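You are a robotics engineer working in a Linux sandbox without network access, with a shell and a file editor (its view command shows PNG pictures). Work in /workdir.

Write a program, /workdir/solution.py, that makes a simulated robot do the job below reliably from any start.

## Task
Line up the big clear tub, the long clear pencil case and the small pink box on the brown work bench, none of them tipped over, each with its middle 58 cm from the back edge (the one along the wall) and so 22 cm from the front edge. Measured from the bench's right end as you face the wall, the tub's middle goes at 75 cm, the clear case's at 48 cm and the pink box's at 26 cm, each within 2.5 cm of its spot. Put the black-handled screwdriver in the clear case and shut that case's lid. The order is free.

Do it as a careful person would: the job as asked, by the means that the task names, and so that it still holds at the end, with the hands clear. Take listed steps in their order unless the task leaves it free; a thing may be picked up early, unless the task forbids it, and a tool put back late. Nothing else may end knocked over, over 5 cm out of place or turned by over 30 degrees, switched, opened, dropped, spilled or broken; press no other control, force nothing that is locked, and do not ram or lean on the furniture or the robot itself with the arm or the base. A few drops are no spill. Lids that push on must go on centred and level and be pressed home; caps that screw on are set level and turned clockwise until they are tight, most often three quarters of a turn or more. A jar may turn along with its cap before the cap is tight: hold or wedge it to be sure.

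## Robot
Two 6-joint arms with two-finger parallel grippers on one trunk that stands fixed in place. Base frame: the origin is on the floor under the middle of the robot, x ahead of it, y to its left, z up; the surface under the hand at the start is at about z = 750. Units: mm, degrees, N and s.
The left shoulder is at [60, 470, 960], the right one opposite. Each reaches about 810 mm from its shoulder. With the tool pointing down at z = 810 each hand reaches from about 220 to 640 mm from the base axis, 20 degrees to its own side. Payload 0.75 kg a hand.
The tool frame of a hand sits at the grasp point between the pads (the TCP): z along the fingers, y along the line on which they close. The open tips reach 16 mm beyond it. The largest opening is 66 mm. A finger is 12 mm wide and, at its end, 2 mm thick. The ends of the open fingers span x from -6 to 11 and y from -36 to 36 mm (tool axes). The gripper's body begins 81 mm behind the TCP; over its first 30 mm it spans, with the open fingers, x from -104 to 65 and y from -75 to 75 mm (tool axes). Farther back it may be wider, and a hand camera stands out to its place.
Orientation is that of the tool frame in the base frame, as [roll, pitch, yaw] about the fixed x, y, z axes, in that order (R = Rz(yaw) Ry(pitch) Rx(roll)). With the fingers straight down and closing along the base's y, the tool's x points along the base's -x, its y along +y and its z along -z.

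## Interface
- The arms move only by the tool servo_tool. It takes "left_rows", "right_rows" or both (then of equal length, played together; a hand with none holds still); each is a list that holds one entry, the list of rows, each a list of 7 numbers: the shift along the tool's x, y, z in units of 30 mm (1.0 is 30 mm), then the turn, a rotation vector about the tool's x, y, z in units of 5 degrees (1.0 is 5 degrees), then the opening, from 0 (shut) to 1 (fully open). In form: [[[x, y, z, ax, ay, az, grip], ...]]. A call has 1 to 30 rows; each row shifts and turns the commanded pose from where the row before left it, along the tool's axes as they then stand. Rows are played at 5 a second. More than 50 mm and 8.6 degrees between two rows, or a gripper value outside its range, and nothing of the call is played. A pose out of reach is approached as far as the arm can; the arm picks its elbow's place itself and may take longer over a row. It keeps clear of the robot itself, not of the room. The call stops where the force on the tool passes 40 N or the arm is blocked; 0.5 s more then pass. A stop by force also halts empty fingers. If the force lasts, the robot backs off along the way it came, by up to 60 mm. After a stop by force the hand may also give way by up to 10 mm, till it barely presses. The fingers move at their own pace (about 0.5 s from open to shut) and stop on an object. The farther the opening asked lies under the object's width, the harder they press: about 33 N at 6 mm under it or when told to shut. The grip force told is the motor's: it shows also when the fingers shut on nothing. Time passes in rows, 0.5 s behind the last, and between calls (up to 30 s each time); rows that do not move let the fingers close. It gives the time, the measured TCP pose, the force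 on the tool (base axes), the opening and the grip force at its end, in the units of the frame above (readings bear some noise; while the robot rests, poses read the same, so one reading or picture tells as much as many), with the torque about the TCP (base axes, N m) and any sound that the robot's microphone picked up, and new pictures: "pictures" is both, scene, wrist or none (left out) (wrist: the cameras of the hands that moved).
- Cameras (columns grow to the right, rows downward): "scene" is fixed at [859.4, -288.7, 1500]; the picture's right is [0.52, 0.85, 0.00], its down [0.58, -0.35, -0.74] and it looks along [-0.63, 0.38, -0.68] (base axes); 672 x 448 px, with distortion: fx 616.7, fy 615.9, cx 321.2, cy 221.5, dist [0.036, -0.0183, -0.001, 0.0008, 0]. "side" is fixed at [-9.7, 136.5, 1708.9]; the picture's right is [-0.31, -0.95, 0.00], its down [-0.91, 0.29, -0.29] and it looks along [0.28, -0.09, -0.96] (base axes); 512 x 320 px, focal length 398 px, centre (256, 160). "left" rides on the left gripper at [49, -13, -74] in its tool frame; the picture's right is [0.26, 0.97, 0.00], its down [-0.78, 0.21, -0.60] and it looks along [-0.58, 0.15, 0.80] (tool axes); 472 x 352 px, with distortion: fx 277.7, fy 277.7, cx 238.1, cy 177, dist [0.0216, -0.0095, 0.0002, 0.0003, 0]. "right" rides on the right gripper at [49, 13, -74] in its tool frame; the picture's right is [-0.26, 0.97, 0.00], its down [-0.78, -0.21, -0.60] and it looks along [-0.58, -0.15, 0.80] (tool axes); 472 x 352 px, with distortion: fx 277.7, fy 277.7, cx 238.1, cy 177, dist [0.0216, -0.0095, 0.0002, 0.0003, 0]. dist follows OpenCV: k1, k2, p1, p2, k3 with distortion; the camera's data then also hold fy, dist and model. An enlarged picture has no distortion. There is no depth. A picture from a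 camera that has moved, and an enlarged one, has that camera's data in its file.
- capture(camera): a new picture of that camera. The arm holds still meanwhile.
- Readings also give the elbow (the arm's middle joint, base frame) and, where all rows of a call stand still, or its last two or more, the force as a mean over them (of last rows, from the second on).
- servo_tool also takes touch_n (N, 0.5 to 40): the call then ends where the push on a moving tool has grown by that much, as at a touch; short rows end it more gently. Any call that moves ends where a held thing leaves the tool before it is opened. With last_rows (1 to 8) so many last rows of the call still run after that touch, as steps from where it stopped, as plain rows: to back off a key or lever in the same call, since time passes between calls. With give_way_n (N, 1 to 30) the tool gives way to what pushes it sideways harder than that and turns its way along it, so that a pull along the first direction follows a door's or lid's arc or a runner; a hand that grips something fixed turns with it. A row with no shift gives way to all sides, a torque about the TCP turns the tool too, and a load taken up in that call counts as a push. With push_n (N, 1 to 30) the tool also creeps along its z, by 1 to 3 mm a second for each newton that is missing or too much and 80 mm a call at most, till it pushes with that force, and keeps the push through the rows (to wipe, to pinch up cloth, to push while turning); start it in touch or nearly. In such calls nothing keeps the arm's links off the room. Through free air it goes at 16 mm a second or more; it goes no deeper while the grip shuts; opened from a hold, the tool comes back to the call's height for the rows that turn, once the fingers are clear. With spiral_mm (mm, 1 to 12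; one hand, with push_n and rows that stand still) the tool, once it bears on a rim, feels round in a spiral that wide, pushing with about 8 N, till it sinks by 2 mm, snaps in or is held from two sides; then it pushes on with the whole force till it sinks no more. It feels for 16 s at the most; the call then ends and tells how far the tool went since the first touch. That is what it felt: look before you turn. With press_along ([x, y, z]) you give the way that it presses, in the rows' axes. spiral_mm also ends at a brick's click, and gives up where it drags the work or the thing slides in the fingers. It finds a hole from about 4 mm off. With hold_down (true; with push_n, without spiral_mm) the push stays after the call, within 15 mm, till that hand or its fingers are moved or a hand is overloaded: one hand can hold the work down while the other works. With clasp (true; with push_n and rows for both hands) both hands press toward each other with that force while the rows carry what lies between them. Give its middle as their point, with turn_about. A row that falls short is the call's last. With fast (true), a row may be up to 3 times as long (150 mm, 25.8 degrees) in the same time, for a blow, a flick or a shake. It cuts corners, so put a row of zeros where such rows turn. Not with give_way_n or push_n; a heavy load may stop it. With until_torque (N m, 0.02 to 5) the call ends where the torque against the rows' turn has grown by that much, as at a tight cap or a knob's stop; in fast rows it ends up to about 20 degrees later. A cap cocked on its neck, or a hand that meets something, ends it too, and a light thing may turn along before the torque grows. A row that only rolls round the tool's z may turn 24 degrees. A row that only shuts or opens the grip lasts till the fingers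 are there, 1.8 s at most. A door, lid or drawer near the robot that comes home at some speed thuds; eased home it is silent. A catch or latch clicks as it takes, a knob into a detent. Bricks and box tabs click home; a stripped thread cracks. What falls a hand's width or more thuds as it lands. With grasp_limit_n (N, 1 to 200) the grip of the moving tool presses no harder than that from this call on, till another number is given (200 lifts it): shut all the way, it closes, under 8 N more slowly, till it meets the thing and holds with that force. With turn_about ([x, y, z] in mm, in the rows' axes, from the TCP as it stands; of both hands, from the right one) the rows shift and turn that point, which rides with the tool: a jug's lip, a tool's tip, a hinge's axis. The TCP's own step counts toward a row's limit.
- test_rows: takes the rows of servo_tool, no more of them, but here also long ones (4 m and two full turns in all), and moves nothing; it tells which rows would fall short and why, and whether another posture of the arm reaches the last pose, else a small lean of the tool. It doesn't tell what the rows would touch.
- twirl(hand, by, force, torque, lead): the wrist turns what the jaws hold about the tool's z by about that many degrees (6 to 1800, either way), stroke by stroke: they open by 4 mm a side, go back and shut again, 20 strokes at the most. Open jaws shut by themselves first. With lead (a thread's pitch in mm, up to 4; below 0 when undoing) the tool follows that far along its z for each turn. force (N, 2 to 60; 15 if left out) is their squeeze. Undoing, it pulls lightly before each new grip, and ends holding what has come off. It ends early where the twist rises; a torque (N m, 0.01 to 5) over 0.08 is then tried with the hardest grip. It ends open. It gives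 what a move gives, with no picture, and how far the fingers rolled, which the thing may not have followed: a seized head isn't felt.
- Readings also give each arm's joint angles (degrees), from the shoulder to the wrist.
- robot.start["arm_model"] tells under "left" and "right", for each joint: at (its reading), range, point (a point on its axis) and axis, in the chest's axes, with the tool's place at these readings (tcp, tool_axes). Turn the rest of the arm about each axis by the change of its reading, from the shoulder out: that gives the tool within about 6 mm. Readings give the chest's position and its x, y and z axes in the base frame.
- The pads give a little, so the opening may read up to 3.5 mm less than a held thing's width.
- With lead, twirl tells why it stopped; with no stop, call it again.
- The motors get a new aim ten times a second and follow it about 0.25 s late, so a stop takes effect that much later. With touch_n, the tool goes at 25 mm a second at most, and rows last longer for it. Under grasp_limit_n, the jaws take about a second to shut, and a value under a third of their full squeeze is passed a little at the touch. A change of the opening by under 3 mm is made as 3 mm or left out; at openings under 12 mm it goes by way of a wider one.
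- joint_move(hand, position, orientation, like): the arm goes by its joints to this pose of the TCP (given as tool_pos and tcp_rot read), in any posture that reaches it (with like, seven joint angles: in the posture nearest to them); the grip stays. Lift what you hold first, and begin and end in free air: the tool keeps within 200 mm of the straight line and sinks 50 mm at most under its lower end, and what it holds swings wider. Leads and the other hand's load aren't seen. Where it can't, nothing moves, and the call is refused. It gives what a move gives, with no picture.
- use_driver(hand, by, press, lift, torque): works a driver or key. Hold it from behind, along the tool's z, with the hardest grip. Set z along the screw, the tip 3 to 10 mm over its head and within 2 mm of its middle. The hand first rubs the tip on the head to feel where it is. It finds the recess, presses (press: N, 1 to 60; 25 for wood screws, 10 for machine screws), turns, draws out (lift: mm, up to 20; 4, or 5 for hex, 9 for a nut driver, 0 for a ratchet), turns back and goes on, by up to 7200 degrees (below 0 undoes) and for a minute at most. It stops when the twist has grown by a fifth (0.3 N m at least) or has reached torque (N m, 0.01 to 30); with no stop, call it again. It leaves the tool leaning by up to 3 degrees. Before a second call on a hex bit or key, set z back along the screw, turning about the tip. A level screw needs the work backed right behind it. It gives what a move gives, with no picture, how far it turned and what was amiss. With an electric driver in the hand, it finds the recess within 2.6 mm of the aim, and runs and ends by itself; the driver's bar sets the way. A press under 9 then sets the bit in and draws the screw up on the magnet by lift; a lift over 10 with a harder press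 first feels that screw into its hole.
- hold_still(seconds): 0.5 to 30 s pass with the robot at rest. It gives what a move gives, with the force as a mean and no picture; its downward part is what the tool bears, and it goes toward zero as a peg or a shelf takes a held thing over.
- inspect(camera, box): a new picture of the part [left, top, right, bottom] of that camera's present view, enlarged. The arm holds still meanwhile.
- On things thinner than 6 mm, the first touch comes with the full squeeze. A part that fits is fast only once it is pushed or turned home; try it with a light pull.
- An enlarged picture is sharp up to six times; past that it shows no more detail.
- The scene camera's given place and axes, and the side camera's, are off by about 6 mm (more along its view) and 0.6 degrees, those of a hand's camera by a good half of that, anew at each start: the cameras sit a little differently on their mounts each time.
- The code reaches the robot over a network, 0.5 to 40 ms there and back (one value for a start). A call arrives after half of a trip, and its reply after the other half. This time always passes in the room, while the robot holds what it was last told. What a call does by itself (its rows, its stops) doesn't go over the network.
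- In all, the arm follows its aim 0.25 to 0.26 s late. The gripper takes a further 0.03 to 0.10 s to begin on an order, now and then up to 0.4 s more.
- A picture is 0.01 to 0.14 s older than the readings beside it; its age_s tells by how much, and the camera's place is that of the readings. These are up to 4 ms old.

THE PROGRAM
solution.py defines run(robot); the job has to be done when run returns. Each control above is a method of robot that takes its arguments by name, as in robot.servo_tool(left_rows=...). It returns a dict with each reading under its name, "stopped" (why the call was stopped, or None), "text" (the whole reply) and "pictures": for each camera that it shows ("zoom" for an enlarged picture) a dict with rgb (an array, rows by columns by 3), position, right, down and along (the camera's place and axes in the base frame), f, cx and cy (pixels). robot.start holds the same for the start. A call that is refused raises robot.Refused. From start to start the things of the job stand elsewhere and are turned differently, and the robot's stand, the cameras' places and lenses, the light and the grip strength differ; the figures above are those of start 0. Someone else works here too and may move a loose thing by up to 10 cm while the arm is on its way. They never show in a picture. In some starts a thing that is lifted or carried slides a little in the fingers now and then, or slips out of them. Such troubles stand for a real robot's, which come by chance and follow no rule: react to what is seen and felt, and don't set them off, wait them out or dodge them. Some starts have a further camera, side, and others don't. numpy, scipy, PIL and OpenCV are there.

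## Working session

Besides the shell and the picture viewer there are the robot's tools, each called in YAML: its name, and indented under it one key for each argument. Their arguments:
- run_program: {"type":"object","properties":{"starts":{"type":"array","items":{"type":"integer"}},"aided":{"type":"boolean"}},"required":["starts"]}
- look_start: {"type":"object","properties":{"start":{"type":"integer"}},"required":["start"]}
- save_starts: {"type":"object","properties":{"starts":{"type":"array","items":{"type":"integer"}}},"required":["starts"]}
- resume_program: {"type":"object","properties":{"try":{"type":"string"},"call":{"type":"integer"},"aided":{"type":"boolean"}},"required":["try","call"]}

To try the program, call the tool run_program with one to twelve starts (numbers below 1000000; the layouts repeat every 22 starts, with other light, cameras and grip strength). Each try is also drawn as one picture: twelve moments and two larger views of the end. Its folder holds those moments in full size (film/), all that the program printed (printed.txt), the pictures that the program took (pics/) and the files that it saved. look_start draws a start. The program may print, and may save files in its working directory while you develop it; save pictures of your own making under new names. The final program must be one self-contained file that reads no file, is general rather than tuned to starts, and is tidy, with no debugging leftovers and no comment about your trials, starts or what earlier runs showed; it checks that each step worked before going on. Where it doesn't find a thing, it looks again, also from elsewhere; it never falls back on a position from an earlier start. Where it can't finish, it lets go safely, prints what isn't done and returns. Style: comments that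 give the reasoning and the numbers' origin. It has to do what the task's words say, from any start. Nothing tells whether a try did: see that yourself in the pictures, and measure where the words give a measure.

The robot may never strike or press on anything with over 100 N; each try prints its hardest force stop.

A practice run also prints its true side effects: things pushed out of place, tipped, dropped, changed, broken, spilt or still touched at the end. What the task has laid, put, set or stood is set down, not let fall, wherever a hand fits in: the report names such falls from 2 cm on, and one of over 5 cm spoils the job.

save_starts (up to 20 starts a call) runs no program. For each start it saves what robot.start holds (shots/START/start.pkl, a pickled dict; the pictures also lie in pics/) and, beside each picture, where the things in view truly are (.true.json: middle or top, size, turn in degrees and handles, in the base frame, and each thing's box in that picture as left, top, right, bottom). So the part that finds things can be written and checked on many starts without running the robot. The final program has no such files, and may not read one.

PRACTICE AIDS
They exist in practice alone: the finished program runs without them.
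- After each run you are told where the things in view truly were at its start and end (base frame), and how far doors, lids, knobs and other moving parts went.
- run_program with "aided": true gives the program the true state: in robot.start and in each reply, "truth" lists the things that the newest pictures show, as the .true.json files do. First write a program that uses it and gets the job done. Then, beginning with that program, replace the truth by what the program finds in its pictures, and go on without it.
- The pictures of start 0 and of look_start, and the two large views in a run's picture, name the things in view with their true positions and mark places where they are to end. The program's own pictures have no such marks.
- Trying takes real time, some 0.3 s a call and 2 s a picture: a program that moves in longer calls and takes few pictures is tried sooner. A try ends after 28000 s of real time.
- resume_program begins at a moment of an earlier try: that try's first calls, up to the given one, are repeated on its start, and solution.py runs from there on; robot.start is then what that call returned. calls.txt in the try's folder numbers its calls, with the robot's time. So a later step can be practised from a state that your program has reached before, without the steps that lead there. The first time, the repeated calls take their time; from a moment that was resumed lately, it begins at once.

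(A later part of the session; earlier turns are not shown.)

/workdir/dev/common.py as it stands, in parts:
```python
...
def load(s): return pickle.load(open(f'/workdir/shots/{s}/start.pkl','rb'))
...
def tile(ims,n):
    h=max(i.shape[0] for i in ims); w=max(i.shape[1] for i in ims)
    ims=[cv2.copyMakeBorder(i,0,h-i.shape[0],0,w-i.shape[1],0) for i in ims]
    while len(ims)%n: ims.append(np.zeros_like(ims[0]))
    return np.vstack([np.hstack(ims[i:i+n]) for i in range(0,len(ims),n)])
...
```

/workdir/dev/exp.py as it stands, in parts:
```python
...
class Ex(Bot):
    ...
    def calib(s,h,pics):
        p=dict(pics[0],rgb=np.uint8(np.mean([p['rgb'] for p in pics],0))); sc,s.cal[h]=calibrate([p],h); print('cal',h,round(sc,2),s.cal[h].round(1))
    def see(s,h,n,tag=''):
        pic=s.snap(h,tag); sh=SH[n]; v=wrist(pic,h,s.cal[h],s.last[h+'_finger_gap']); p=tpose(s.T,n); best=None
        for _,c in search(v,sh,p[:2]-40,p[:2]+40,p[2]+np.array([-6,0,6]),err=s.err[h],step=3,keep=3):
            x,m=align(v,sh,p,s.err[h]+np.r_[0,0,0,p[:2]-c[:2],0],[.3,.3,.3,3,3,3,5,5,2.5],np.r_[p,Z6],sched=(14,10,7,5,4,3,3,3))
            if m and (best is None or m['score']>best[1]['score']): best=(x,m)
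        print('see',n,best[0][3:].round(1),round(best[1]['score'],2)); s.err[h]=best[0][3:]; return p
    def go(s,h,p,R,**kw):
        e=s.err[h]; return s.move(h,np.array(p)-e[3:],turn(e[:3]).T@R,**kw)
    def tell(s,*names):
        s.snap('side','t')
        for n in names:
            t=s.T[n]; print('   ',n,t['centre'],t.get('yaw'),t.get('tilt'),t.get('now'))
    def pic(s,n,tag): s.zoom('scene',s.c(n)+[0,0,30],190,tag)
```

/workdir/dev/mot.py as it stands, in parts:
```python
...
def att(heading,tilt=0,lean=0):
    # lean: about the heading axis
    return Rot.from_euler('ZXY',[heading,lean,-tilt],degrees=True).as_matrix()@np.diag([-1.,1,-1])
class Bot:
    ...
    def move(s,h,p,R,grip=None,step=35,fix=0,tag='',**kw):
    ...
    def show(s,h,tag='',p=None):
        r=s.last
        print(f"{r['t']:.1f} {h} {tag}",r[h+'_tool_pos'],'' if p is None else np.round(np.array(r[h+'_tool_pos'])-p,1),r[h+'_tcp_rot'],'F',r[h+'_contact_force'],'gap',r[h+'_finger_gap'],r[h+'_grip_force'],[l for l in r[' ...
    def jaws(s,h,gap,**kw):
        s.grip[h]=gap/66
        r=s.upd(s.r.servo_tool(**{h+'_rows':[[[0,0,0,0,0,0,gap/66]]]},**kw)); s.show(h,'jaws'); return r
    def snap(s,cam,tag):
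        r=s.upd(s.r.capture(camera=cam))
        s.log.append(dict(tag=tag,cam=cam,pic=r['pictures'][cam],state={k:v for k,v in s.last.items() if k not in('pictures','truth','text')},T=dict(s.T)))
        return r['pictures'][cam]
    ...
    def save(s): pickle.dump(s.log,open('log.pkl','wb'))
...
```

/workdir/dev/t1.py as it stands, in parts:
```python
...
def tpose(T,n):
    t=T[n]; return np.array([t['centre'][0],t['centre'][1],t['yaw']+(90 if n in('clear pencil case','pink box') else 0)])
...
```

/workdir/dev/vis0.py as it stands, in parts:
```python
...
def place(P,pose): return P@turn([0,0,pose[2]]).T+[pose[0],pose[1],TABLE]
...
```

```bash
cd /workdir; cat $(ls -d runs/* | tail -1)/out.txt | cut -c1-170
```

```text
1.6 right  [331.7, -376.4, 1018.5] [ 1.7  3.6 -1.5] [179.8, -0.2, -179.8] F [11.1, 5.3, 2.3] gap 65.9 0.1 []
2.7 right  [394.1, -403.2, 1022.8] [-5.9 -3.2  2.8] [179.8, 0.6, -160.6] F [-12.1, -1.0, -5.3] gap 65.9 0.0 []
cal right 0.63 [-0.  -0.3  0.1  0.4  3.2 -6.8]
4.0 left  [331.7, 197.6, 994.2] [ 1.7 -2.4 -5.8] [179.3, -0.8, 179.9] F [11.4, -11.8, 2.8] gap 65.9 0.0 []
cal left 0.8 [-0.1 -0.2 -0.2 -4.7  5.1  3.6]
5.8 left  [257.1, 49.7, 908.3] [0.1 6.7 8.3] [-179.5, 12.5, -179.7] F [-5.7, 14.9, -0.3] gap 65.9 0.1 []
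see clear pencil case [-2.4 -0.5  2.6 -3.3  7.1  2.2] 0.47
7.9 left  [273.6, 61.1, 810.3] [ 0.3 -0.8 -2.5] [177.6, 11.6, 176.5] F [1.0, -5.6, 3.4] gap 65.9 0.1 []
see clear pencil case [-1.1 -0.8  6.1  0.9  1.3 -2.1] 0.7
9.5 left pre [274.3, 71.0, 795.1] [-0.8  3.3 -5. ] [178.2, 10.7, 173.6] F [-2.2, 2.7, -1.8] gap 40.0 0.1 []
11.4 left down [280.5, 67.3, 771.8] [-0.6 -0.4 -0.3] [179.2, 11.1, 173.6] F [-6.8, 13.2, 5.1] gap 40.0 0.0 []
    clear pencil case [282.0, -27.0, 760.0] -90.0 0 None
12.4 left jaws [282.1, 66.1, 771.8]  [179.5, 11.5, 173.8] F [-6.2, 15.1, 5.0] gap 1.9 24.8 []
    clear pencil case [283.0, -28.0, 760.0] -90.0 0 None
14.1 left lift [279.9, 71.2, 781.1] [-1.2  3.5 -5. ] [178.0, 10.5, 173.7] F [-1.4, 3.5, -9.4] gap 1.9 25.1 []
    clear pencil case [281.0, -23.0, 767.0] -90.0 1 None
16.8 left carry [401.0, 21.3, 789.8] [ 1.9 -3.4  3.7] [179.8, 11.3, 173.7] F [0.2, -1.5, 4.8] gap 1.9 25.3 []
    clear pencil case [401.0, -73.0, 777.0] -90.0 3 None
    clear pencil case lid [456.0, -73.0, 813.0] None None 115.0
19.0 left set [401.8, 24.8, 774.1] [2.7 0.1 2. ] [179.0, 11.6, 173.9] F [3.0, -2.3, 6.9] gap 1.9 25.4 []
    clear pencil case [403.0, -70.0, 762.0] -90.0 3 None
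20.0 left jaws [399.5, 25.3, 771.2]  [179.0, 11.0, 174.1] F [2.3, -2.8, 5.3] gap 30.1 0.0 []
20.9 left out [385.4, 27.7, 809.5] [ -1.7   3.  -22.6] [177.5, 10.0, 173.6] F [12.0, -17.5, -5.6] gap 30.1 0.0 []
    clear pencil case [399.0, -67.0, 760.0] -90.0 0 None
    clear pencil case lid [451.0, -67.0, 799.0] None None 115.0
[400. -70. 750.]
23.4 left  [330.2, 328.6, 1009.1] [ 1.1 -0.1  7. ] [180.0, -0.4, 173.6] F [11.7, -8.3, 1.9] gap 65.9 0.0 []
25.7 right  [357.2, -123.0, 908.5] [-1.8 -6.  -1.5] [-179.4, 24.2, -154.4] F [-7.2, -10.2, 0.6] gap 65.9 0.0 []
see clear pencil case [ 1.2  2.9 -3.8 -0.6 -3.7  1.1] 0.72
27.6 right  [499.3, -79.8, 885.5] [-1.3  4.4  0.9] [-177.8, 27.5, -150.0] F [-14.1, -12.9, -0.6] gap 0.0 19.2 []
29.5 right behind [500.6, -85.4, 822.8] [-0.  -1.2 -3.8] [-177.6, 26.9, -150.3] F [0.3, 1.9, 3.7] gap 0.0 19.6 []
    clear pencil case [399.0, -67.0, 760.0] -90.0 0 None
    clear pencil case lid [451.0, -67.0, 799.0] None None 115.0
30.9 right lid 45 42 [473.9, -89.3, 806.9] [ -1.7  -5.1 -19.7] [-176.4, 24.9, -149.7] F [13.6, 13.1, -5.6] gap 0.0 20.0 []
    clear pencil case [380.0, -62.0, 760.0] -94.0 0 None
    clear pencil case lid [432.0, -66.0, 799.0] None None 114.9
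32.2 right lid 25 42 [455.0, -85.2, 826.9] [-0.6 -1.   0.3] [-177.2, 26.9, -150.1] F [11.7, 13.5, -5.1] gap 0.0 20.2 []
    clear pencil case [378.0, -62.0, 760.0] -95.0 0 None
    clear pencil case lid [430.0, -67.0, 799.0] None None 114.2
33.4 right lid 5 42 [436.6, -84.0, 827.2] [1.  0.2 0.6] [-177.7, 27.1, -150.1] F [11.7, 12.9, -4.5] gap 0.0 19.8 []
    clear pencil case [363.0, -56.0, 760.0] -100.0 0 None
    clear pencil case lid [415.0, -65.0, 799.0] None None 115.0
34.8 right lid -15 42 [415.9, -83.0, 827.7] [0.3 1.2 1.1] [-177.6, 27.3, -150.1] F [8.9, 10.2, -5.5] gap 0.0 19.5 []
    clear pencil case [348.0, -47.0, 760.0] -108.0 0 None
    clear pencil case lid [398.0, -63.0, 799.0] None None 114.9
35.9 right lid -35 38 [395.8, -84.9, 822.5] [ 0.2 -0.7 -0.1] [-177.0, 27.3, -149.9] F [10.1, 12.5, -5.2] gap 0.0 19.7 []
    clear pencil case [331.0, -38.0, 760.0] -116.0 0 None
    clear pencil case lid [379.0, -61.0, 799.0] None None 115.0
37.1 right lid -48 24 [383.6, -82.4, 816.5] [1.  1.8 7.9] [-177.7, 27.8, -150.2] F [6.4, 8.6, -0.5] gap 0.0 19.2 []
    clear pencil case [319.0, -28.0, 760.0] -120.0 0 None
    clear pencil case lid [364.0, -54.0, 799.0] None None 114.9
38.3 right lid -53 12 [379.7, -81.7, 807.6] [ 2.1  2.5 11. ] [-178.1, 27.9, -150.5] F [-0.4, -0.6, 4.8] gap 0.0 18.9 []
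    clear pencil case [312.0, -21.0, 760.0] -122.0 0 None
    clear pencil case lid [356.0, -49.0, 799.0] None None 115.0
39.5 right lid -53 6 [377.5, -83.7, 790.3] [-0.1  0.5 -0.3] [-177.6, 27.2, -150.3] F [0.9, 1.8, 6.0] gap 0.0 19.6 []
    clear pencil case [300.0, -8.0, 768.0] -128.0 14 None
    clear pencil case lid [348.0, -45.0, 793.0] None None 115.0
40.3 right lid -53 0 [376.2, -85.3, 783.5] [-1.4 -1.1 -1.1] [-177.2, 26.6, -149.9] F [-1.2, -1.8, 5.3] gap 0.0 19.2 []
    clear pencil case [298.0, -4.0, 771.0] -130.0 21 None
    clear pencil case lid [346.0, -45.0, 789.0] None None 115.0
41.0 right lid -53 -6 [376.8, -86.0, 776.7] [-0.8 -1.8 -1.9] [-176.9, 26.6, -149.9] F [-3.9, -5.1, 6.4] gap 0.0 19.8 []
    clear pencil case [298.0, -1.0, 774.0] -132.0 27 None
    clear pencil case lid [346.0, -45.0, 784.0] None None 115.0
42.6 right lid -53 30 [373.8, -87.9, 795.2] [ -3.8  -3.7 -19.4] [-176.7, 25.4, -149.7] F [-1.0, -1.9, -9.4] gap 0.0 20.1 []
    clear pencil case [289.0, 7.0, 760.0] -133.0 0 None
    clear pencil case lid [327.0, -28.0, 799.0] None None 114.9
43.8 right  [361.5, -108.5, 883.6] [1.9 4.8 4.7] [-177.9, 28.0, -149.9] F [6.9, 11.6, -4.6] gap 65.9 0.0 []
```

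```bash
cd /workdir; python - <<'E'
s=open('dev/mot.py').read()
s=s.replace("""print(f"{r['t']:.1f} {h} {tag}",r[h+'_tool_pos'],'' if p is None else np.round(np.array(r[h+'_tool_pos'])-p,1),r[h+'_tcp_rot'],'F',r[h+'_contact_force'],'gap',r[h+'_finger_gap'],r[h+'_grip_force'],[l for l in r['text'].split('\\n') if 'sound' in l or 'heard' in l])""",
"""if tag: print(f"{h[0]} {tag}",'' if p is None else np.round(np.array(r[h+'_tool_pos'])-p).astype(int),'F',np.round(r[h+'_contact_force']).astype(int),'gap',r[h+'_finger_gap'],*[l for l in r['text'].split('\\n') if 'sound' in l or 'heard' in l or 'click' in l])""")
open('dev/mot.py','w').write(s)
s=open('dev/exp.py').read()
s=s.replace("""        for n in names:
            t=s.T[n]; print('   ',n,t['centre'],t.get('yaw'),t.get('tilt'),t.get('now'))""","""        print('      ',*[s.T[n]['now'] if 'now' in s.T[n] else (s.T[n]['centre'],s.T[n].get('yaw'),s.T[n].get('tilt')) for n in names])""")
open('dev/exp.py','w').write(s)
E
cat > solution.py <<'E'
import sys; sys.path.insert(0,'/workdir/dev')
from exp import *
def run(robot):
    sys.stdout=open('out.txt','w')
    b=Ex(robot); C='clear pencil case'; L=C+' lid'
    b.move('left',[300,450,1020],att(0),step=45)
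    b.move('right',[330,-380,1020],att(0),step=45); pr=[b.snap('right','a')]
    b.move('right',[400,-400,1020],att(20),step=45); pr+=[b.snap('right','a')]; b.calib('right',pr)
    h='right'; p=tpose(b.T,C)
    b.go(h,place(np.array([20,-130,140.]),p),att(90,25)); p=b.see(h,C,'far')
    b.go(h,place(np.array([45,-90,115.]),p),att(90,25)); p=b.see(h,C,'near')
    H=np.array([32.7,-40,18.8])
    def lid(th,r,lean=None,**kw):
        t=np.radians(th); u=np.array([-np.cos(t),0,np.sin(t)]); n=np.array([np.sin(t),0,np.cos(t)])
        return b.go(h,place(H+r*u+3.5*n,p),att(90+p[2],25,th-90 if lean is None else lean),**kw)
    b.go(h,place(H+[24,-12,80],p),att(90+p[2],25,5),grip=50,fix=1,tag='pre')
    b.go(h,place(H+[20,0,50],p),att(90+p[2],25,5),step=12,fix=1,tag='down'); b.tell(C,L); b.pic(C,'a')
    b.jaws(h,0); b.tell(C,L); b.pic(C,'b')
    for th in(90,75,60,45): lid(th,53,step=10,tag=f'lid {th}'); b.tell(C,L)
    b.pic(C,'c'); b.snap(h,'c')
    b.jaws(h,22); b.tell(C,L)
    lid(45,110,step=15,tag='out'); b.tell(C,L)
    R=att(90+p[2],25)
    def tip(x,z,**kw): return b.go(h,place(np.array([32.7+x,-10,18.8+z]),p)-R@[5,0,16],R,**kw)
    tip(-30,80,grip=0,fix=1,tag='over'); b.tell(C,L); b.pic(C,'d')
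    for x,z in((-30,44),(-40,34),(-47,22),(-50,12),(-50,6),(-50,0),(-50,-6),(-50,-12),(-50,40)):
        r=tip(x,z,step=8,tag=f'lid {x} {z}'); b.tell(C,L)
        if z in(34,0): b.pic(C,'lid')
        if 'click' in r['text']: print(r['text'][:600])
    b.go(h,place(np.array([0,-130,120.]),p),R,grip=66); b.snap(h,'shut')
    b.save()
E
```

```text
(no output)
```

run_program:
  starts: [1]
  aided: true

```text
start 1: the program ran to its end; ended at 32 s after 58 calls; force stops 0; side effects: none; picture: runs/010_start1/film.png
truly, at the start (base frame, mm): clear pencil case middle [359.0, -101.0, 760.0], turned -90.0 degrees; work bench top [630.0, 160.0, 750.0], turned -90.0 degrees; screwdriver middle [270.0, 285.0, 758.0], turned 56.0 degrees; clear pencil case top [360.0, -101.0, 752.0], turned -90.0 degrees; clear pencil case lid middle [412.0, -101.0, 799.0], turned to 115.0 degrees (shut 0.0, open 115.0); storage tub middle [614.0, 267.0, 802.0], turned 96.0 degrees; pink box middle [368.0, -279.0, 761.0], turned -90.0 degrees; pink box lid middle [427.0, -279.0, 805.0], turned to 115.0 degrees (shut 0.0, open 115.0); plush flower middle [642.0, -99.0, 768.0]; artificial plant middle [633.0, 34.0, 781.0], turned -129.0 degrees; striped plush pig middle [734.0, -101.0, 776.0]
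truly, at the end (base frame, mm): clear pencil case middle [354.0, -94.0, 760.0], turned -90.0 degrees; work bench top [630.0, 160.0, 750.0], turned -90.0 degrees; screwdriver middle [270.0, 285.0, 758.0], turned 56.0 degrees; clear pencil case top [355.0, -94.0, 752.0], turned -90.0 degrees; clear pencil case lid middle [370.0, -94.0, 801.0], turned to 52.1 degrees (shut 0.0, open 115.0); storage tub middle [614.0, 267.0, 802.0], turned 96.0 degrees; pink box middle [368.0, -279.0, 761.0], turned -90.0 degrees; pink box lid middle [427.0, -279.0, 805.0], turned to 115.0 degrees (shut 0.0, open 115.0); plush flower middle [642.0, -99.0, 768.0]; artificial plant middle [633.0, 34.0, 781.0], turned -129.0 degrees; striped plush pig middle [734.0, -101.0, 776.0]; drive stick middle [762.0, -154.0, 787.0], turned to -0.0 degrees (shut 0.0, open 25.0)
truly, parts that move: clear pencil case lid turns from 0 (shut) to 115 (open) degrees: 115 at the start, 13.2 to 115 on the way, 52.1 at the end; pink box lid turns from 0 (shut) to 115 (open) degrees: 115 at the start, 115 to 115 on the way, 115 at the end; drive stick turns from 0 (shut) to 25 (open) degrees: -0 at the start, -0 to -0 on the way, -0 at the end; rear wheels turns from 0 (shut) to 360 (open) degrees: 0 at the start, 0 to 0 on the way, 0 at the end; front wheels turns from 0 (shut) to 360 (open) degrees: 0 at the start, 0 to 0 on the way, 0 at the end; light button slides from 0 (shut) to 3 (open) mm: -0 at the start, -0 to -0 on the way, -0 at the end
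```

```bash
cd /workdir; cat $(ls -d runs/* | tail -1)/out.txt | cut -c1-170
```

```text
cal right 0.79 [ 0.1 -0.1 -0.  -0.8 -4.8  0.2]
see clear pencil case [-0.7 -2.3  1.2 -0.9  3.9 -0.6] 0.81
see clear pencil case [-0.6 -1.6  1.3 -0.2  4.8 -1.8] 0.8
r pre [3 2 0] F [ 0 -1  4] gap 50.2
r down [-1  0 -1] F [-4 -1  4] gap 50.2
       ([359.0, -101.0, 760.0], -90.0, 0) 115.0
r jaws  F [-3 -2  5] gap 3.0
       ([376.0, -104.0, 792.0], -88.0, 81) 20.0
r lid 90 [ -1  -4 -14] F [14  8 -6] gap 3.0
       ([368.0, -107.0, 786.0], -91.0, 83) 13.2
r lid 75 [-1  0 -1] F [12  9 -7] gap 3.0
       ([349.0, -101.0, 773.0], -90.0, 23) 56.1
r lid 60 [ 1 -1  0] F [ 9  9 -9] gap 3.0
       ([350.0, -100.0, 761.0], -89.0, 1) 66.0
r lid 45 [ 4  4 17] F [2 2 6] gap 3.0
       ([358.0, -93.0, 771.0], -90.0, 18) 66.2
r jaws  F [2 2 7] gap 22.1
       ([354.0, -94.0, 760.0], -90.0, 0) 65.0
r out [ -1  -3 -13] F [  7  10 -10] gap 22.1
       ([354.0, -94.0, 760.0], -90.0, 0) 52.1
r over [-36 -23 -23] F [ 1  1 -5] gap 0.0
       ([354.0, -94.0, 760.0], -90.0, 0) 52.1
r lid -30 44 [-35 -22  14] F [-1 -1 -3] gap 0.0
       ([354.0, -94.0, 760.0], -90.0, 0) 52.1
r lid -40 34 [-25 -21  25] F [-2 -2  0] gap 0.0
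       ([354.0, -94.0, 760.0], -90.0, 0) 52.1
r lid -47 22 [-17 -19  38] F [ 0 -3  0] gap 0.0
       ([354.0, -94.0, 760.0], -90.0, 0) 52.1
r lid -50 12 [-13 -18  49] F [-2 -1  2] gap 0.0
       ([354.0, -94.0, 760.0], -90.0, 0) 52.1
r lid -50 6 [-14 -17  55] F [-6 -6  4] gap 0.0
       ([354.0, -94.0, 760.0], -90.0, 0) 52.1
r lid -50 0 [-14 -17  60] F [-6 -7  6] gap 0.0
       ([354.0, -94.0, 760.0], -90.0, 0) 52.1
r lid -50 -6 [-15 -16  62] F [-7 -7  6] gap 0.0
       ([354.0, -94.0, 760.0], -90.0, 0) 52.1
r lid -50 -12 [-15 -17  66] F [-8 -8  5] gap 0.0
       ([354.0, -94.0, 760.0], -90.0, 0) 52.1
r lid -50 40 [-15 -16  13] F [-6 -7  5] gap 0.0
       ([354.0, -94.0, 760.0], -90.0, 0) 52.1
```

```bash
cd /workdir; cat > dev/zs.py <<'E'
import sys; sys.path.insert(0,'/workdir/dev')
from common import *
d=sys.argv[1] if len(sys.argv)>1 else sorted(glob.glob('runs/*'))[-1]
L=pickle.load(open(d+'/log.pkl','rb'))
ims=[cv2.resize(cv2.convertScaleAbs(e['pic']['rgb'][:,:,::-1].copy(),alpha=1.3),(504,336),interpolation=cv2.INTER_AREA) for e in L if 'zoom' in e['cam'] or (e['cam'] in('left','right') and e['tag']!='a')]
cv2.imwrite('dev/a.jpg',tile(ims[:12],4),[1,85])
for e in L:
    if 'zoom' in e['cam']: print(e['tag'],e['state']['right_tool_pos'],e['state']['right_tcp_rot'],e['state']['right_joint angles'])
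E
python dev/zs.py
```

```text
a [410.9, -145.3, 819.4] [172.6, 25.2, -94.2] [32.8, 31.1, 0.0, 97.5, 34.3, 47.2, -77.4]
b [409.9, -144.1, 818.8] [172.1, 25.6, -94.5] [32.8, 31.3, 0.0, 97.5, 35.0, 47.4, -77.9]
c [360.5, -141.6, 827.5] [-131.8, 19.3, -73.1] [54.9, 20.4, 0.0, 132.5, 38.9, -27.2, -86.5]
d [325.7, -141.4, 844.4] [-151.0, 21.0, -79.3] [53.8, 12.0, 0.0, 129.2, 124.1, -7.1, -167.7]
lid [327.2, -139.1, 846.1] [-151.4, 22.2, -79.4] [53.2, 12.0, 0.0, 128.8, 129.9, -6.1, -173.2]
lid [327.9, -134.9, 847.0] [-152.0, 23.7, -80.2] [53.1, 12.3, 0.0, 128.4, 132.7, -5.1, -174.7]
```

View /workdir/dev/a.jpg

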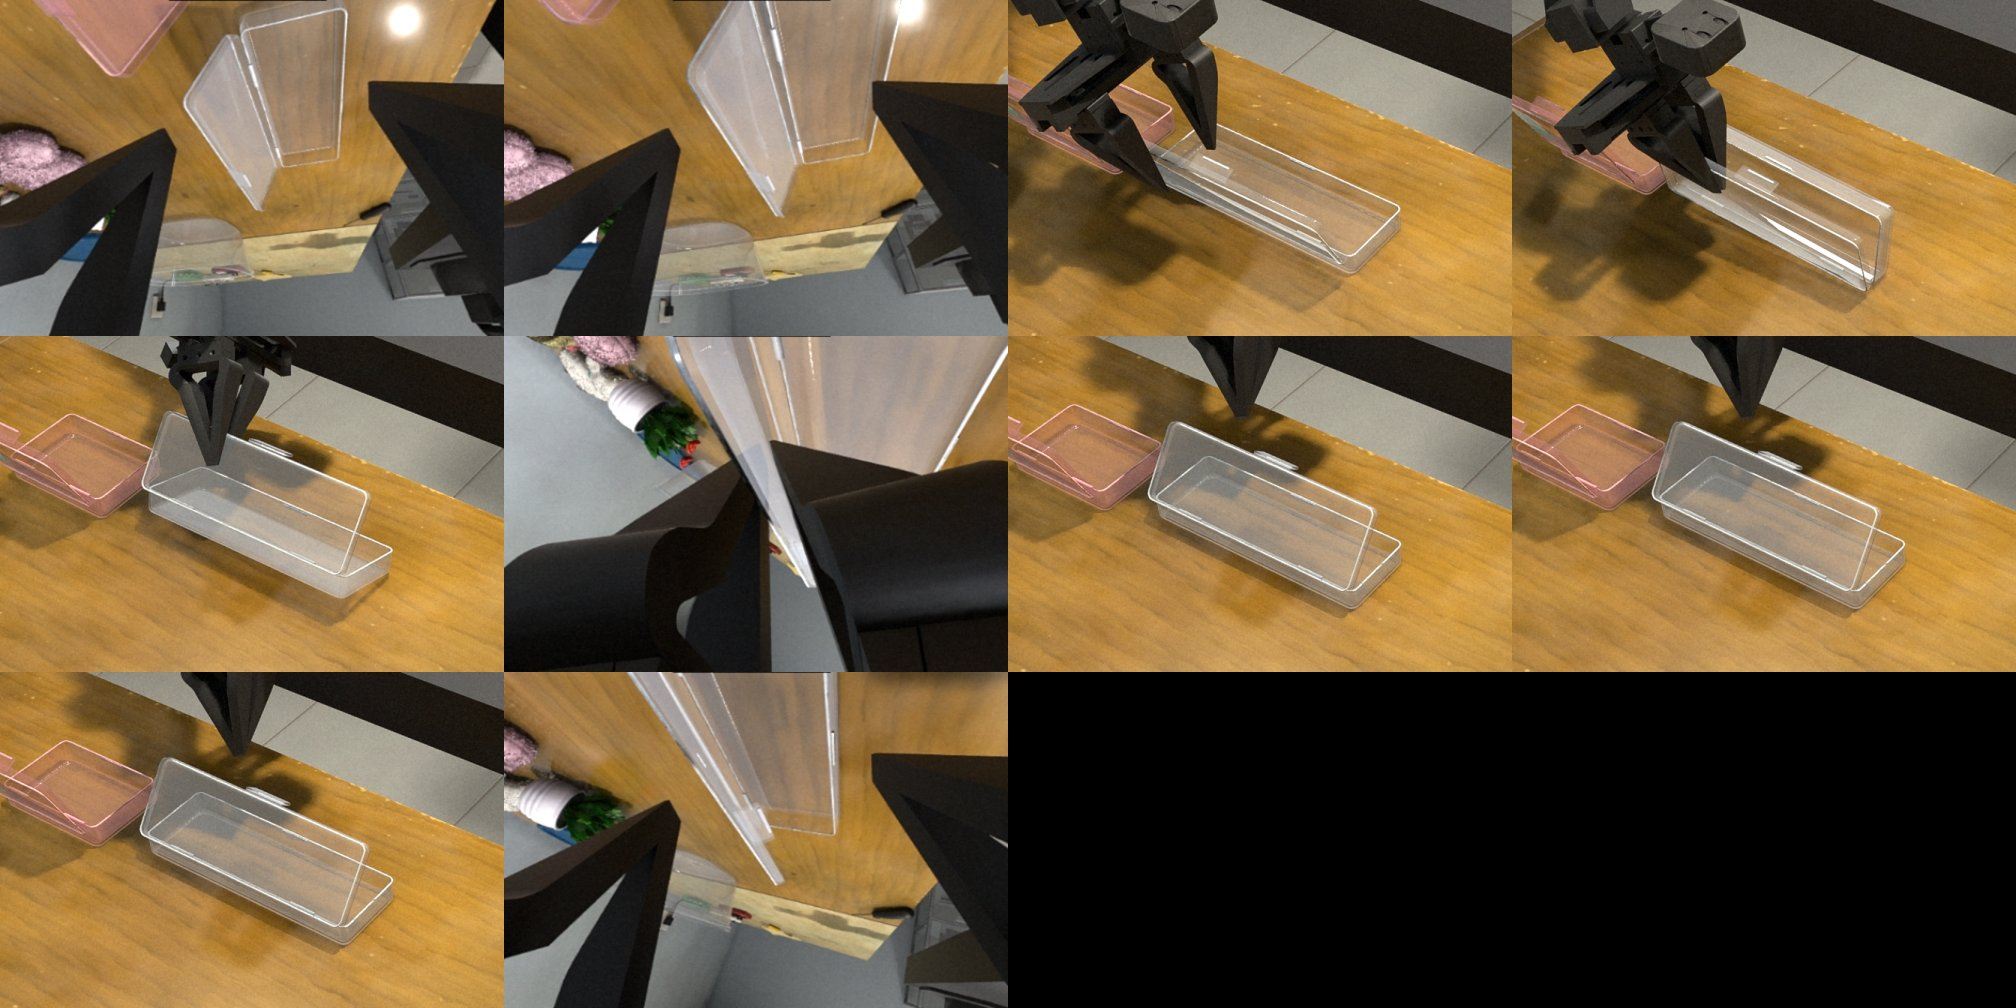

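```bash
cd /workdir; cat > solution.py <<'E'
import sys; sys.path.insert(0,'/workdir/dev')
from exp import *
def run(robot):
    sys.stdout=open('out.txt','w')
    b=Ex(robot); C='clear pencil case'; L=C+' lid'
    b.move('right',[330,-380,1020],att(0),step=45); pr=[b.snap('right','a')]
    b.move('right',[400,-400,1020],att(20),step=45); pr+=[b.snap('right','a')]; b.calib('right',pr)
    h='left'; pl=[robot.start['pictures']['left']]
    b.move(h,[330,200,1000],att(0),step=45); pl+=[b.snap(h,'a')]; b.calib(h,pl)
    h='right'; p=tpose(b.T,C); RR=att(15,20)
    b.go(h,place(np.array([-30,-70,140.]),p),RR); p=b.see(h,C,'a')
    def tip(x,z,y=-70,R=RR,**kw): return b.go('right',place(np.array([32.7+x,y,18.8+z]),p)-R@[5,0,16],R,**kw)
    tip(60,100,y=-130,grip=0)
    h='left'; R=att(0,25)
    b.go(h,place(np.array([-60,96,90.]),p),R); p=b.see(h,C,'a')
    R=att(p[2],25); g=np.array([-12,96,19.])
    b.go(h,place(g+[-13,0,28],p),R,grip=40,fix=1,tag='pre')
    b.go(h,place(g,p),R,step=12,fix=2,tag='down')
    b.jaws(h,0); b.tell(C,L)
    tip(60,100); tip(60,42,fix=1,tag='behind'); b.tell(C,L); b.pic(C,'behind')
    for x,z in((30,42),(0,42),(-20,42),(-32,42)): tip(x,z,step=8,tag=f'lid {x} {z}'); b.tell(C,L)
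    b.pic(C,'half')
    b.jaws(h,24); b.go(h,place(g+[-50,10,70],p),R,step=15,tag='out'); b.tell(C,L); b.go(h,[300,300,1000],att(0),grip=66)
    b.snap('left','l')
    for x,z,y in((-40,32,-70),(-46,22,-70),(-48,14,-70),(-48,30,-70),(-48,30,0),(-50,12,0),(-50,7,0),(-50,2,0),(-50,-3,0),(-50,-8,0),(-50,-14,0),(-50,40,0)):
        r=tip(x,z,y,step=8,tag=f'lid {x} {z}'); b.tell(C,L)
        if z in(32,14,-3): b.pic(C,'lid')
        if 'click' in r['text']: print(r['text'][:500])
    b.go('right',place(np.array([-40,-50,130.]),p),RR,grip=66); b.snap('right','shut'); b.pic(C,'end')
    b.save()
E
```

```text
(no output)
```

run_program:
  starts: [8]
  aided: true

```text
start 8: the program ran to its end; ended at 43 s after 67 calls; force stops 1, the hardest at 40 N; side effects: none; picture: runs/011_start8/film.png
truly, at the start (base frame, mm): clear pencil case middle [419.0, -30.0, 760.0], turned -90.0 degrees; work bench top [680.0, 160.0, 750.0], turned -90.0 degrees; screwdriver middle [328.0, 168.0, 758.0], turned -30.0 degrees; clear pencil case top [420.0, -30.0, 752.0], turned -90.0 degrees; clear pencil case lid middle [472.0, -30.0, 799.0], turned to 115.0 degrees (shut 0.0, open 115.0); storage tub middle [639.0, 298.0, 802.0], turned -6.0 degrees; pink box middle [410.0, -249.0, 761.0], turned -90.0 degrees; pink box lid middle [469.0, -249.0, 805.0], turned to 115.0 degrees (shut 0.0, open 115.0)
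truly, at the end (base frame, mm): clear pencil case middle [389.0, -33.0, 760.0], turned -88.0 degrees; work bench top [680.0, 160.0, 750.0], turned -90.0 degrees; screwdriver middle [328.0, 168.0, 758.0], turned -30.0 degrees; clear pencil case top [390.0, -33.0, 752.0], turned -88.0 degrees; clear pencil case lid middle [387.0, -33.0, 776.0], turned to -0.0 degrees (shut 0.0, open 115.0); storage tub middle [639.0, 298.0, 802.0], turned -6.0 degrees; pink box middle [410.0, -249.0, 761.0], turned -90.0 degrees; pink box lid middle [469.0, -249.0, 805.0], turned to 115.0 degrees (shut 0.0, open 115.0); plush flower middle [692.0, -99.0, 768.0]; artificial plant middle [683.0, 34.0, 781.0], turned -129.0 degrees; striped plush pig middle [784.0, -101.0, 776.0]; drive stick middle [812.0, -154.0, 787.0], turned to -0.0 degrees (shut 0.0, open 25.0)
truly, parts that move: clear pencil case lid turns from 0 (shut) to 115 (open) degrees: 115 at the start, -0 to 115 on the way, -0 at the end; pink box lid turns from 0 (shut) to 115 (open) degrees: 115 at the start, 115 to 115 on the way, 115 at the end; drive stick turns from 0 (shut) to 25 (open) degrees: -0 at the start, -0 to -0 on the way, -0 at the end; light button slides from 0 (shut) to 3 (open) mm: -0 at the start, -0 to -0 on the way, -0 at the end; front wheels turns from 0 (shut) to 360 (open) degrees: 0 at the start, 0 to 0 on the way, 0 at the end
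```

```bash
cd /workdir; cat $(ls -d runs/* | tail -1)/out.txt | cut -c1-170; python dev/zs.py | cut -c1-130
```

```text
cal right 0.7 [-0.   0.1 -0.1  0.9  2.2 -3.7]
cal left 0.82 [-0.3 -0.   0.3 -4.5  3.8  4.7]
see clear pencil case [-1.4  0.8  2.1  0.7 -4.8  1.6] 0.76
see clear pencil case [ 0.7 -1.3 -3.3 -2.6 -3.2  2.8] 0.71
l pre [1 0 0] F [-8 11  4] gap 40.0
l down [ 3 -3  4] F [-10  13  14] gap 39.7
l jaws  F [-2  3 13] gap 1.9
       ([424.0, -37.0, 760.0], -91.0, 0) 115.0
r behind [ 0 -1 -5] F [5 4 2] gap 0.0
       ([424.0, -37.0, 760.0], -91.0, 0) 115.0
r lid 30 42 [ -4  -3 -13] F [13 11 -4] gap 0.0
       ([421.0, -37.0, 760.0], -92.0, 0) 78.1
r lid 0 42 [-2 -2 -6] F [14 14 -6] gap 0.0
       ([422.0, -37.0, 760.0], -92.0, 0) 59.3
r lid -20 42 [0 0 1] F [12 15 -6] gap 0.0
       ([423.0, -37.0, 760.0], -92.0, 0) 46.9
r lid -32 42 [6 1 6] F [13 12 -3] gap 0.0
       ([422.0, -37.0, 760.0], -92.0, 0) 46.6
l jaws  F [ 2 -5 12] gap 23.6
l out [ -2   7 -26] F [  8 -13  -7] gap 23.8
       ([396.0, -28.0, 760.0], -88.0, 0) 45.6
r lid -40 32 [1 0 6] F [7 8 0] gap 0.0
       ([396.0, -28.0, 760.0], -88.0, 0) 45.0
r lid -46 22 [ 1  2 11] F [2 1 5] gap 0.0
       ([396.0, -28.0, 760.0], -88.0, 0) 34.0
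r lid -48 14 [0 1 0] F [1 0 7] gap 0.0
       ([396.0, -28.0, 760.0], -88.0, 0) 3.3
r lid -48 30 [ -4  -5 -17] F [ 0 -1 -6] gap 0.0 heard: thud
       ([394.0, -31.0, 760.0], -88.0, 0) -0.0
r lid -48 30 [ 1 -1 13] F [ -8 -13   3] gap 0.0
       ([394.0, -31.0, 760.0], -88.0, 0) -0.0
r lid -50 12 [2 3 1] F [ -9 -16   5] gap 0.0
       ([394.0, -31.0, 760.0], -88.0, 0) -0.0
r lid -50 7 [3 4 5] F [ 5  8 10] gap 0.0
       ([395.0, -30.0, 760.0], -88.0, 0) -0.0
r lid -50 2 [ 3  4 10] F [ 7 10 15] gap 0.0
       ([395.0, -30.0, 760.0], -88.0, 0) -0.0
r lid -50 -3 [ 3  4 15] F [ 3  6 24] gap 0.0
       ([395.0, -30.0, 760.0], -88.0, 0) -0.0
r lid -50 -8 [ 3  5 20] F [-6 -8 36] gap 0.0
       ([395.0, -29.0, 760.0], -88.0, 0) -0.0
STOP stopped in row 3 (right hand): the force on the tool passed its limit at 40 N (the readings are from after the stop); the commanded pose is now the measured one
r lid -50 -14 [ 3  5 27] F [ 1  1 -1] gap 0.0
       ([395.0, -26.0, 760.0], -88.0, 0) -0.0
r lid -50 40 [ -4  -4 -18] F [  1   1 -10] gap 0.0
       ([389.0, -33.0, 760.0], -88.0, 0) -0.0
behind [510.1, -96.0, 821.3] [179.0, 20.8, -167.5] [43.0, 43.7, 0.0, 71.6, -13.1, 47.0, 37.7]
half [424.4, -94.6, 832.4] [178.3, 21.9, -168.0] [50.4, 32.0, 0.0, 91.4, -19.0, 39.7, 51.0]
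lid [411.5, -95.0, 821.8] [178.0, 21.5, -168.2] [51.5, 31.8, 0.0, 94.0, -19.7, 37.8, 53.2]
lid [402.7, -94.7, 798.4] [178.5, 21.3, -167.4] [52.4, 33.8, 0.0, 95.9, -21.9, 34.6, 55.8]
lid [402.9, -21.0, 796.0] [177.5, 22.3, -167.9] [57.5, 43.1, 0.0, 78.6, -20.7, 42.4, 58.3]
end [383.9, -69.9, 885.0] [177.9, 21.9, -167.5] [56.1, 26.0, 0.0, 90.4, -18.2, 47.4, 53.6]
```

View /workdir/dev/a.jpg

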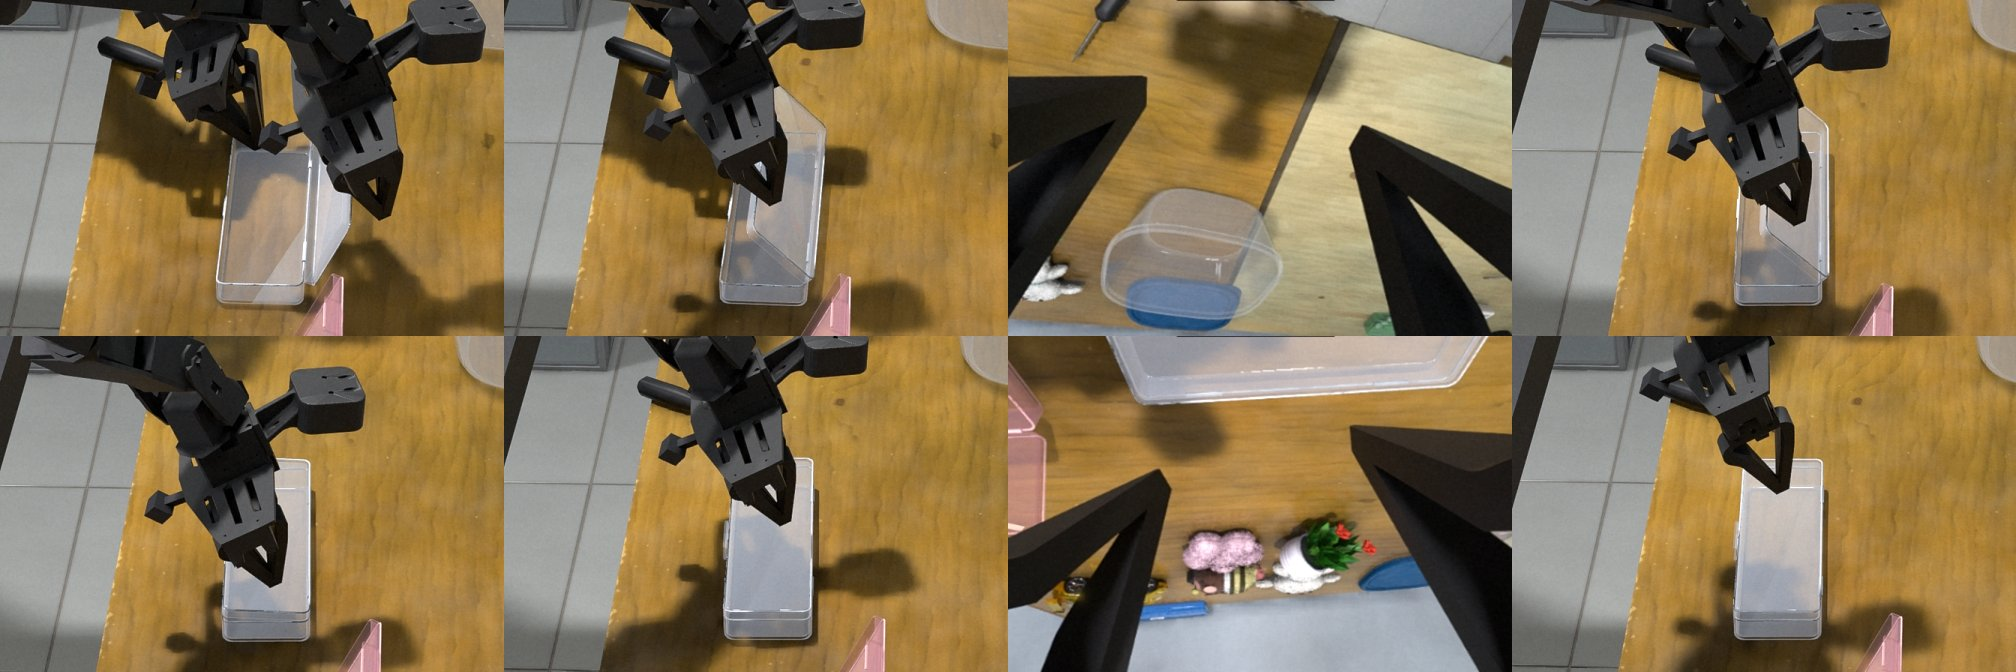

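```bash
cd /workdir; cat > dev/t7.py <<'E'
import sys; sys.path.insert(0,'/workdir/dev')
from common import *; from mot import *
s=load(0)
for h in('left',):
    m=s['arm_model'][h]; print({k:v for k,v in m.items() if k!='joints'} if isinstance(m,dict) else m)
    for j in m.get('joints',[]): print(j)
for h in('left','right'):
    p=np.array(s[h+'_tool_pos']);R=Rof(s[h+'_tcp_rot']);q=s['pictures'][h]; print((R.T@(np.array(q['position'])-p)).round(2),(np.array([q['right'],q['down'],q['along']])@R).round(4).tolist())
def ik(h,p,R):
    d=p-200*R[:,2]-[60,470 if h=='left' else -470,960]; r=np.linalg.norm(d)
    el=np.degrees(np.arcsin(d[2]/r)-np.arccos(np.clip((r*r+297**2-305**2)/(2*r*297),-1,1)))
    F=Rot.from_euler('ZY',[np.degrees(np.arctan2(d[1],d[0])),90-el],degrees=True).as_matrix()
    return r,Rot.from_matrix(F.T@R).as_euler('ZYZ',degrees=True)
for d in('008_start7','011_start8'):
  for e in pickle.load(open(f'runs/{d}/log.pkl','rb')):
    if e['cam'] in('left','right') and e['tag'] in('bench1','bench2','sd1','sd2','case2','shut'):
        h=e['cam'];st=e['state']; r,j=ik(h,np.array(st[h+'_tool_pos']),Rof(st[h+'_tcp_rot'])); print(h,e['tag'],round(r),j.round(),st[h+'_joint angles'])
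E
python dev/t7.py
```

```text
{'at': [40.47, 7.01, 0.0, 85.16, 0.01, 88.53, 40.35], 'range': [[-175.0, 175.0], [-104.0, 70.0], [0.0, 0.0], [2.0, 178.0], [-175.0, 175.0], [-105.0, 126.0], [-175.0, 175.0]], 'point': [[60.0, 470.0, -48.0], [60.0, 470.0, 0.0], [60.0, 470.0, 0.0], [132.8, 407.9, 290.5], [284.8, 278.2, 282.9], [360.9, 213.3, 279.1], [359.9, 214.1, 174.4]], 'axis': [[0.0, 0.0, -1.0], [0.6491, 0.7607, 0.0], [0.0, 0.0, 0.0], [0.6491, 0.7607, 0.0], [-0.7602, 0.6486, 0.0379], [0.6491, 0.7607, -0.0002], [0.0094, -0.0077, 0.9999]], 'slides': [False, False, False, False, False, False, False], 'tcp': [359.0, 214.8, 79.4], 'tool_axes': [[-1.0, 0.0014, 0.0087], [0.0015, 1.0, 0.0077], [-0.0086, 0.0077, -0.9999]]}
[ 48.52 -13.07 -73.97] [[0.2556, 0.9669, -0.0003], [-0.7754, 0.2047, -0.5974], [-0.5775, 0.1529, 0.8019]]
[ 49.54  13.54 -72.82] [[-0.2572, 0.9664, 0.0003], [-0.7748, -0.2061, -0.5977], [-0.5775, -0.154, 0.8017]]
right bench1 486 [  7. 112.  18.] [16.7, 7.3, 0.0, 84.8, 7.2, 112.0, 18.4]
right bench2 415 [ 9. 92. 26.] [7.7, 3.4, 0.0, 104.7, 9.2, 91.8, 25.5]
left sd1 451 [ -7.  98. -32.] [31.8, 0.8, 0.0, 95.0, 7.4, 97.7, 31.8]
left case2 490 [  0.  65. -57.] [56.4, 31.0, 0.0, 83.3, -0.3, 64.9, 56.6]
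left sd2 329 [  -0.   54. -109.] [42.3, 2.3, 0.0, 125.6, 0.3, 53.8, 109.3]
right shut 467 [-18.  48.  54.] [56.1, 26.0, 0.0, 90.4, -18.2, 47.4, 53.6]
```

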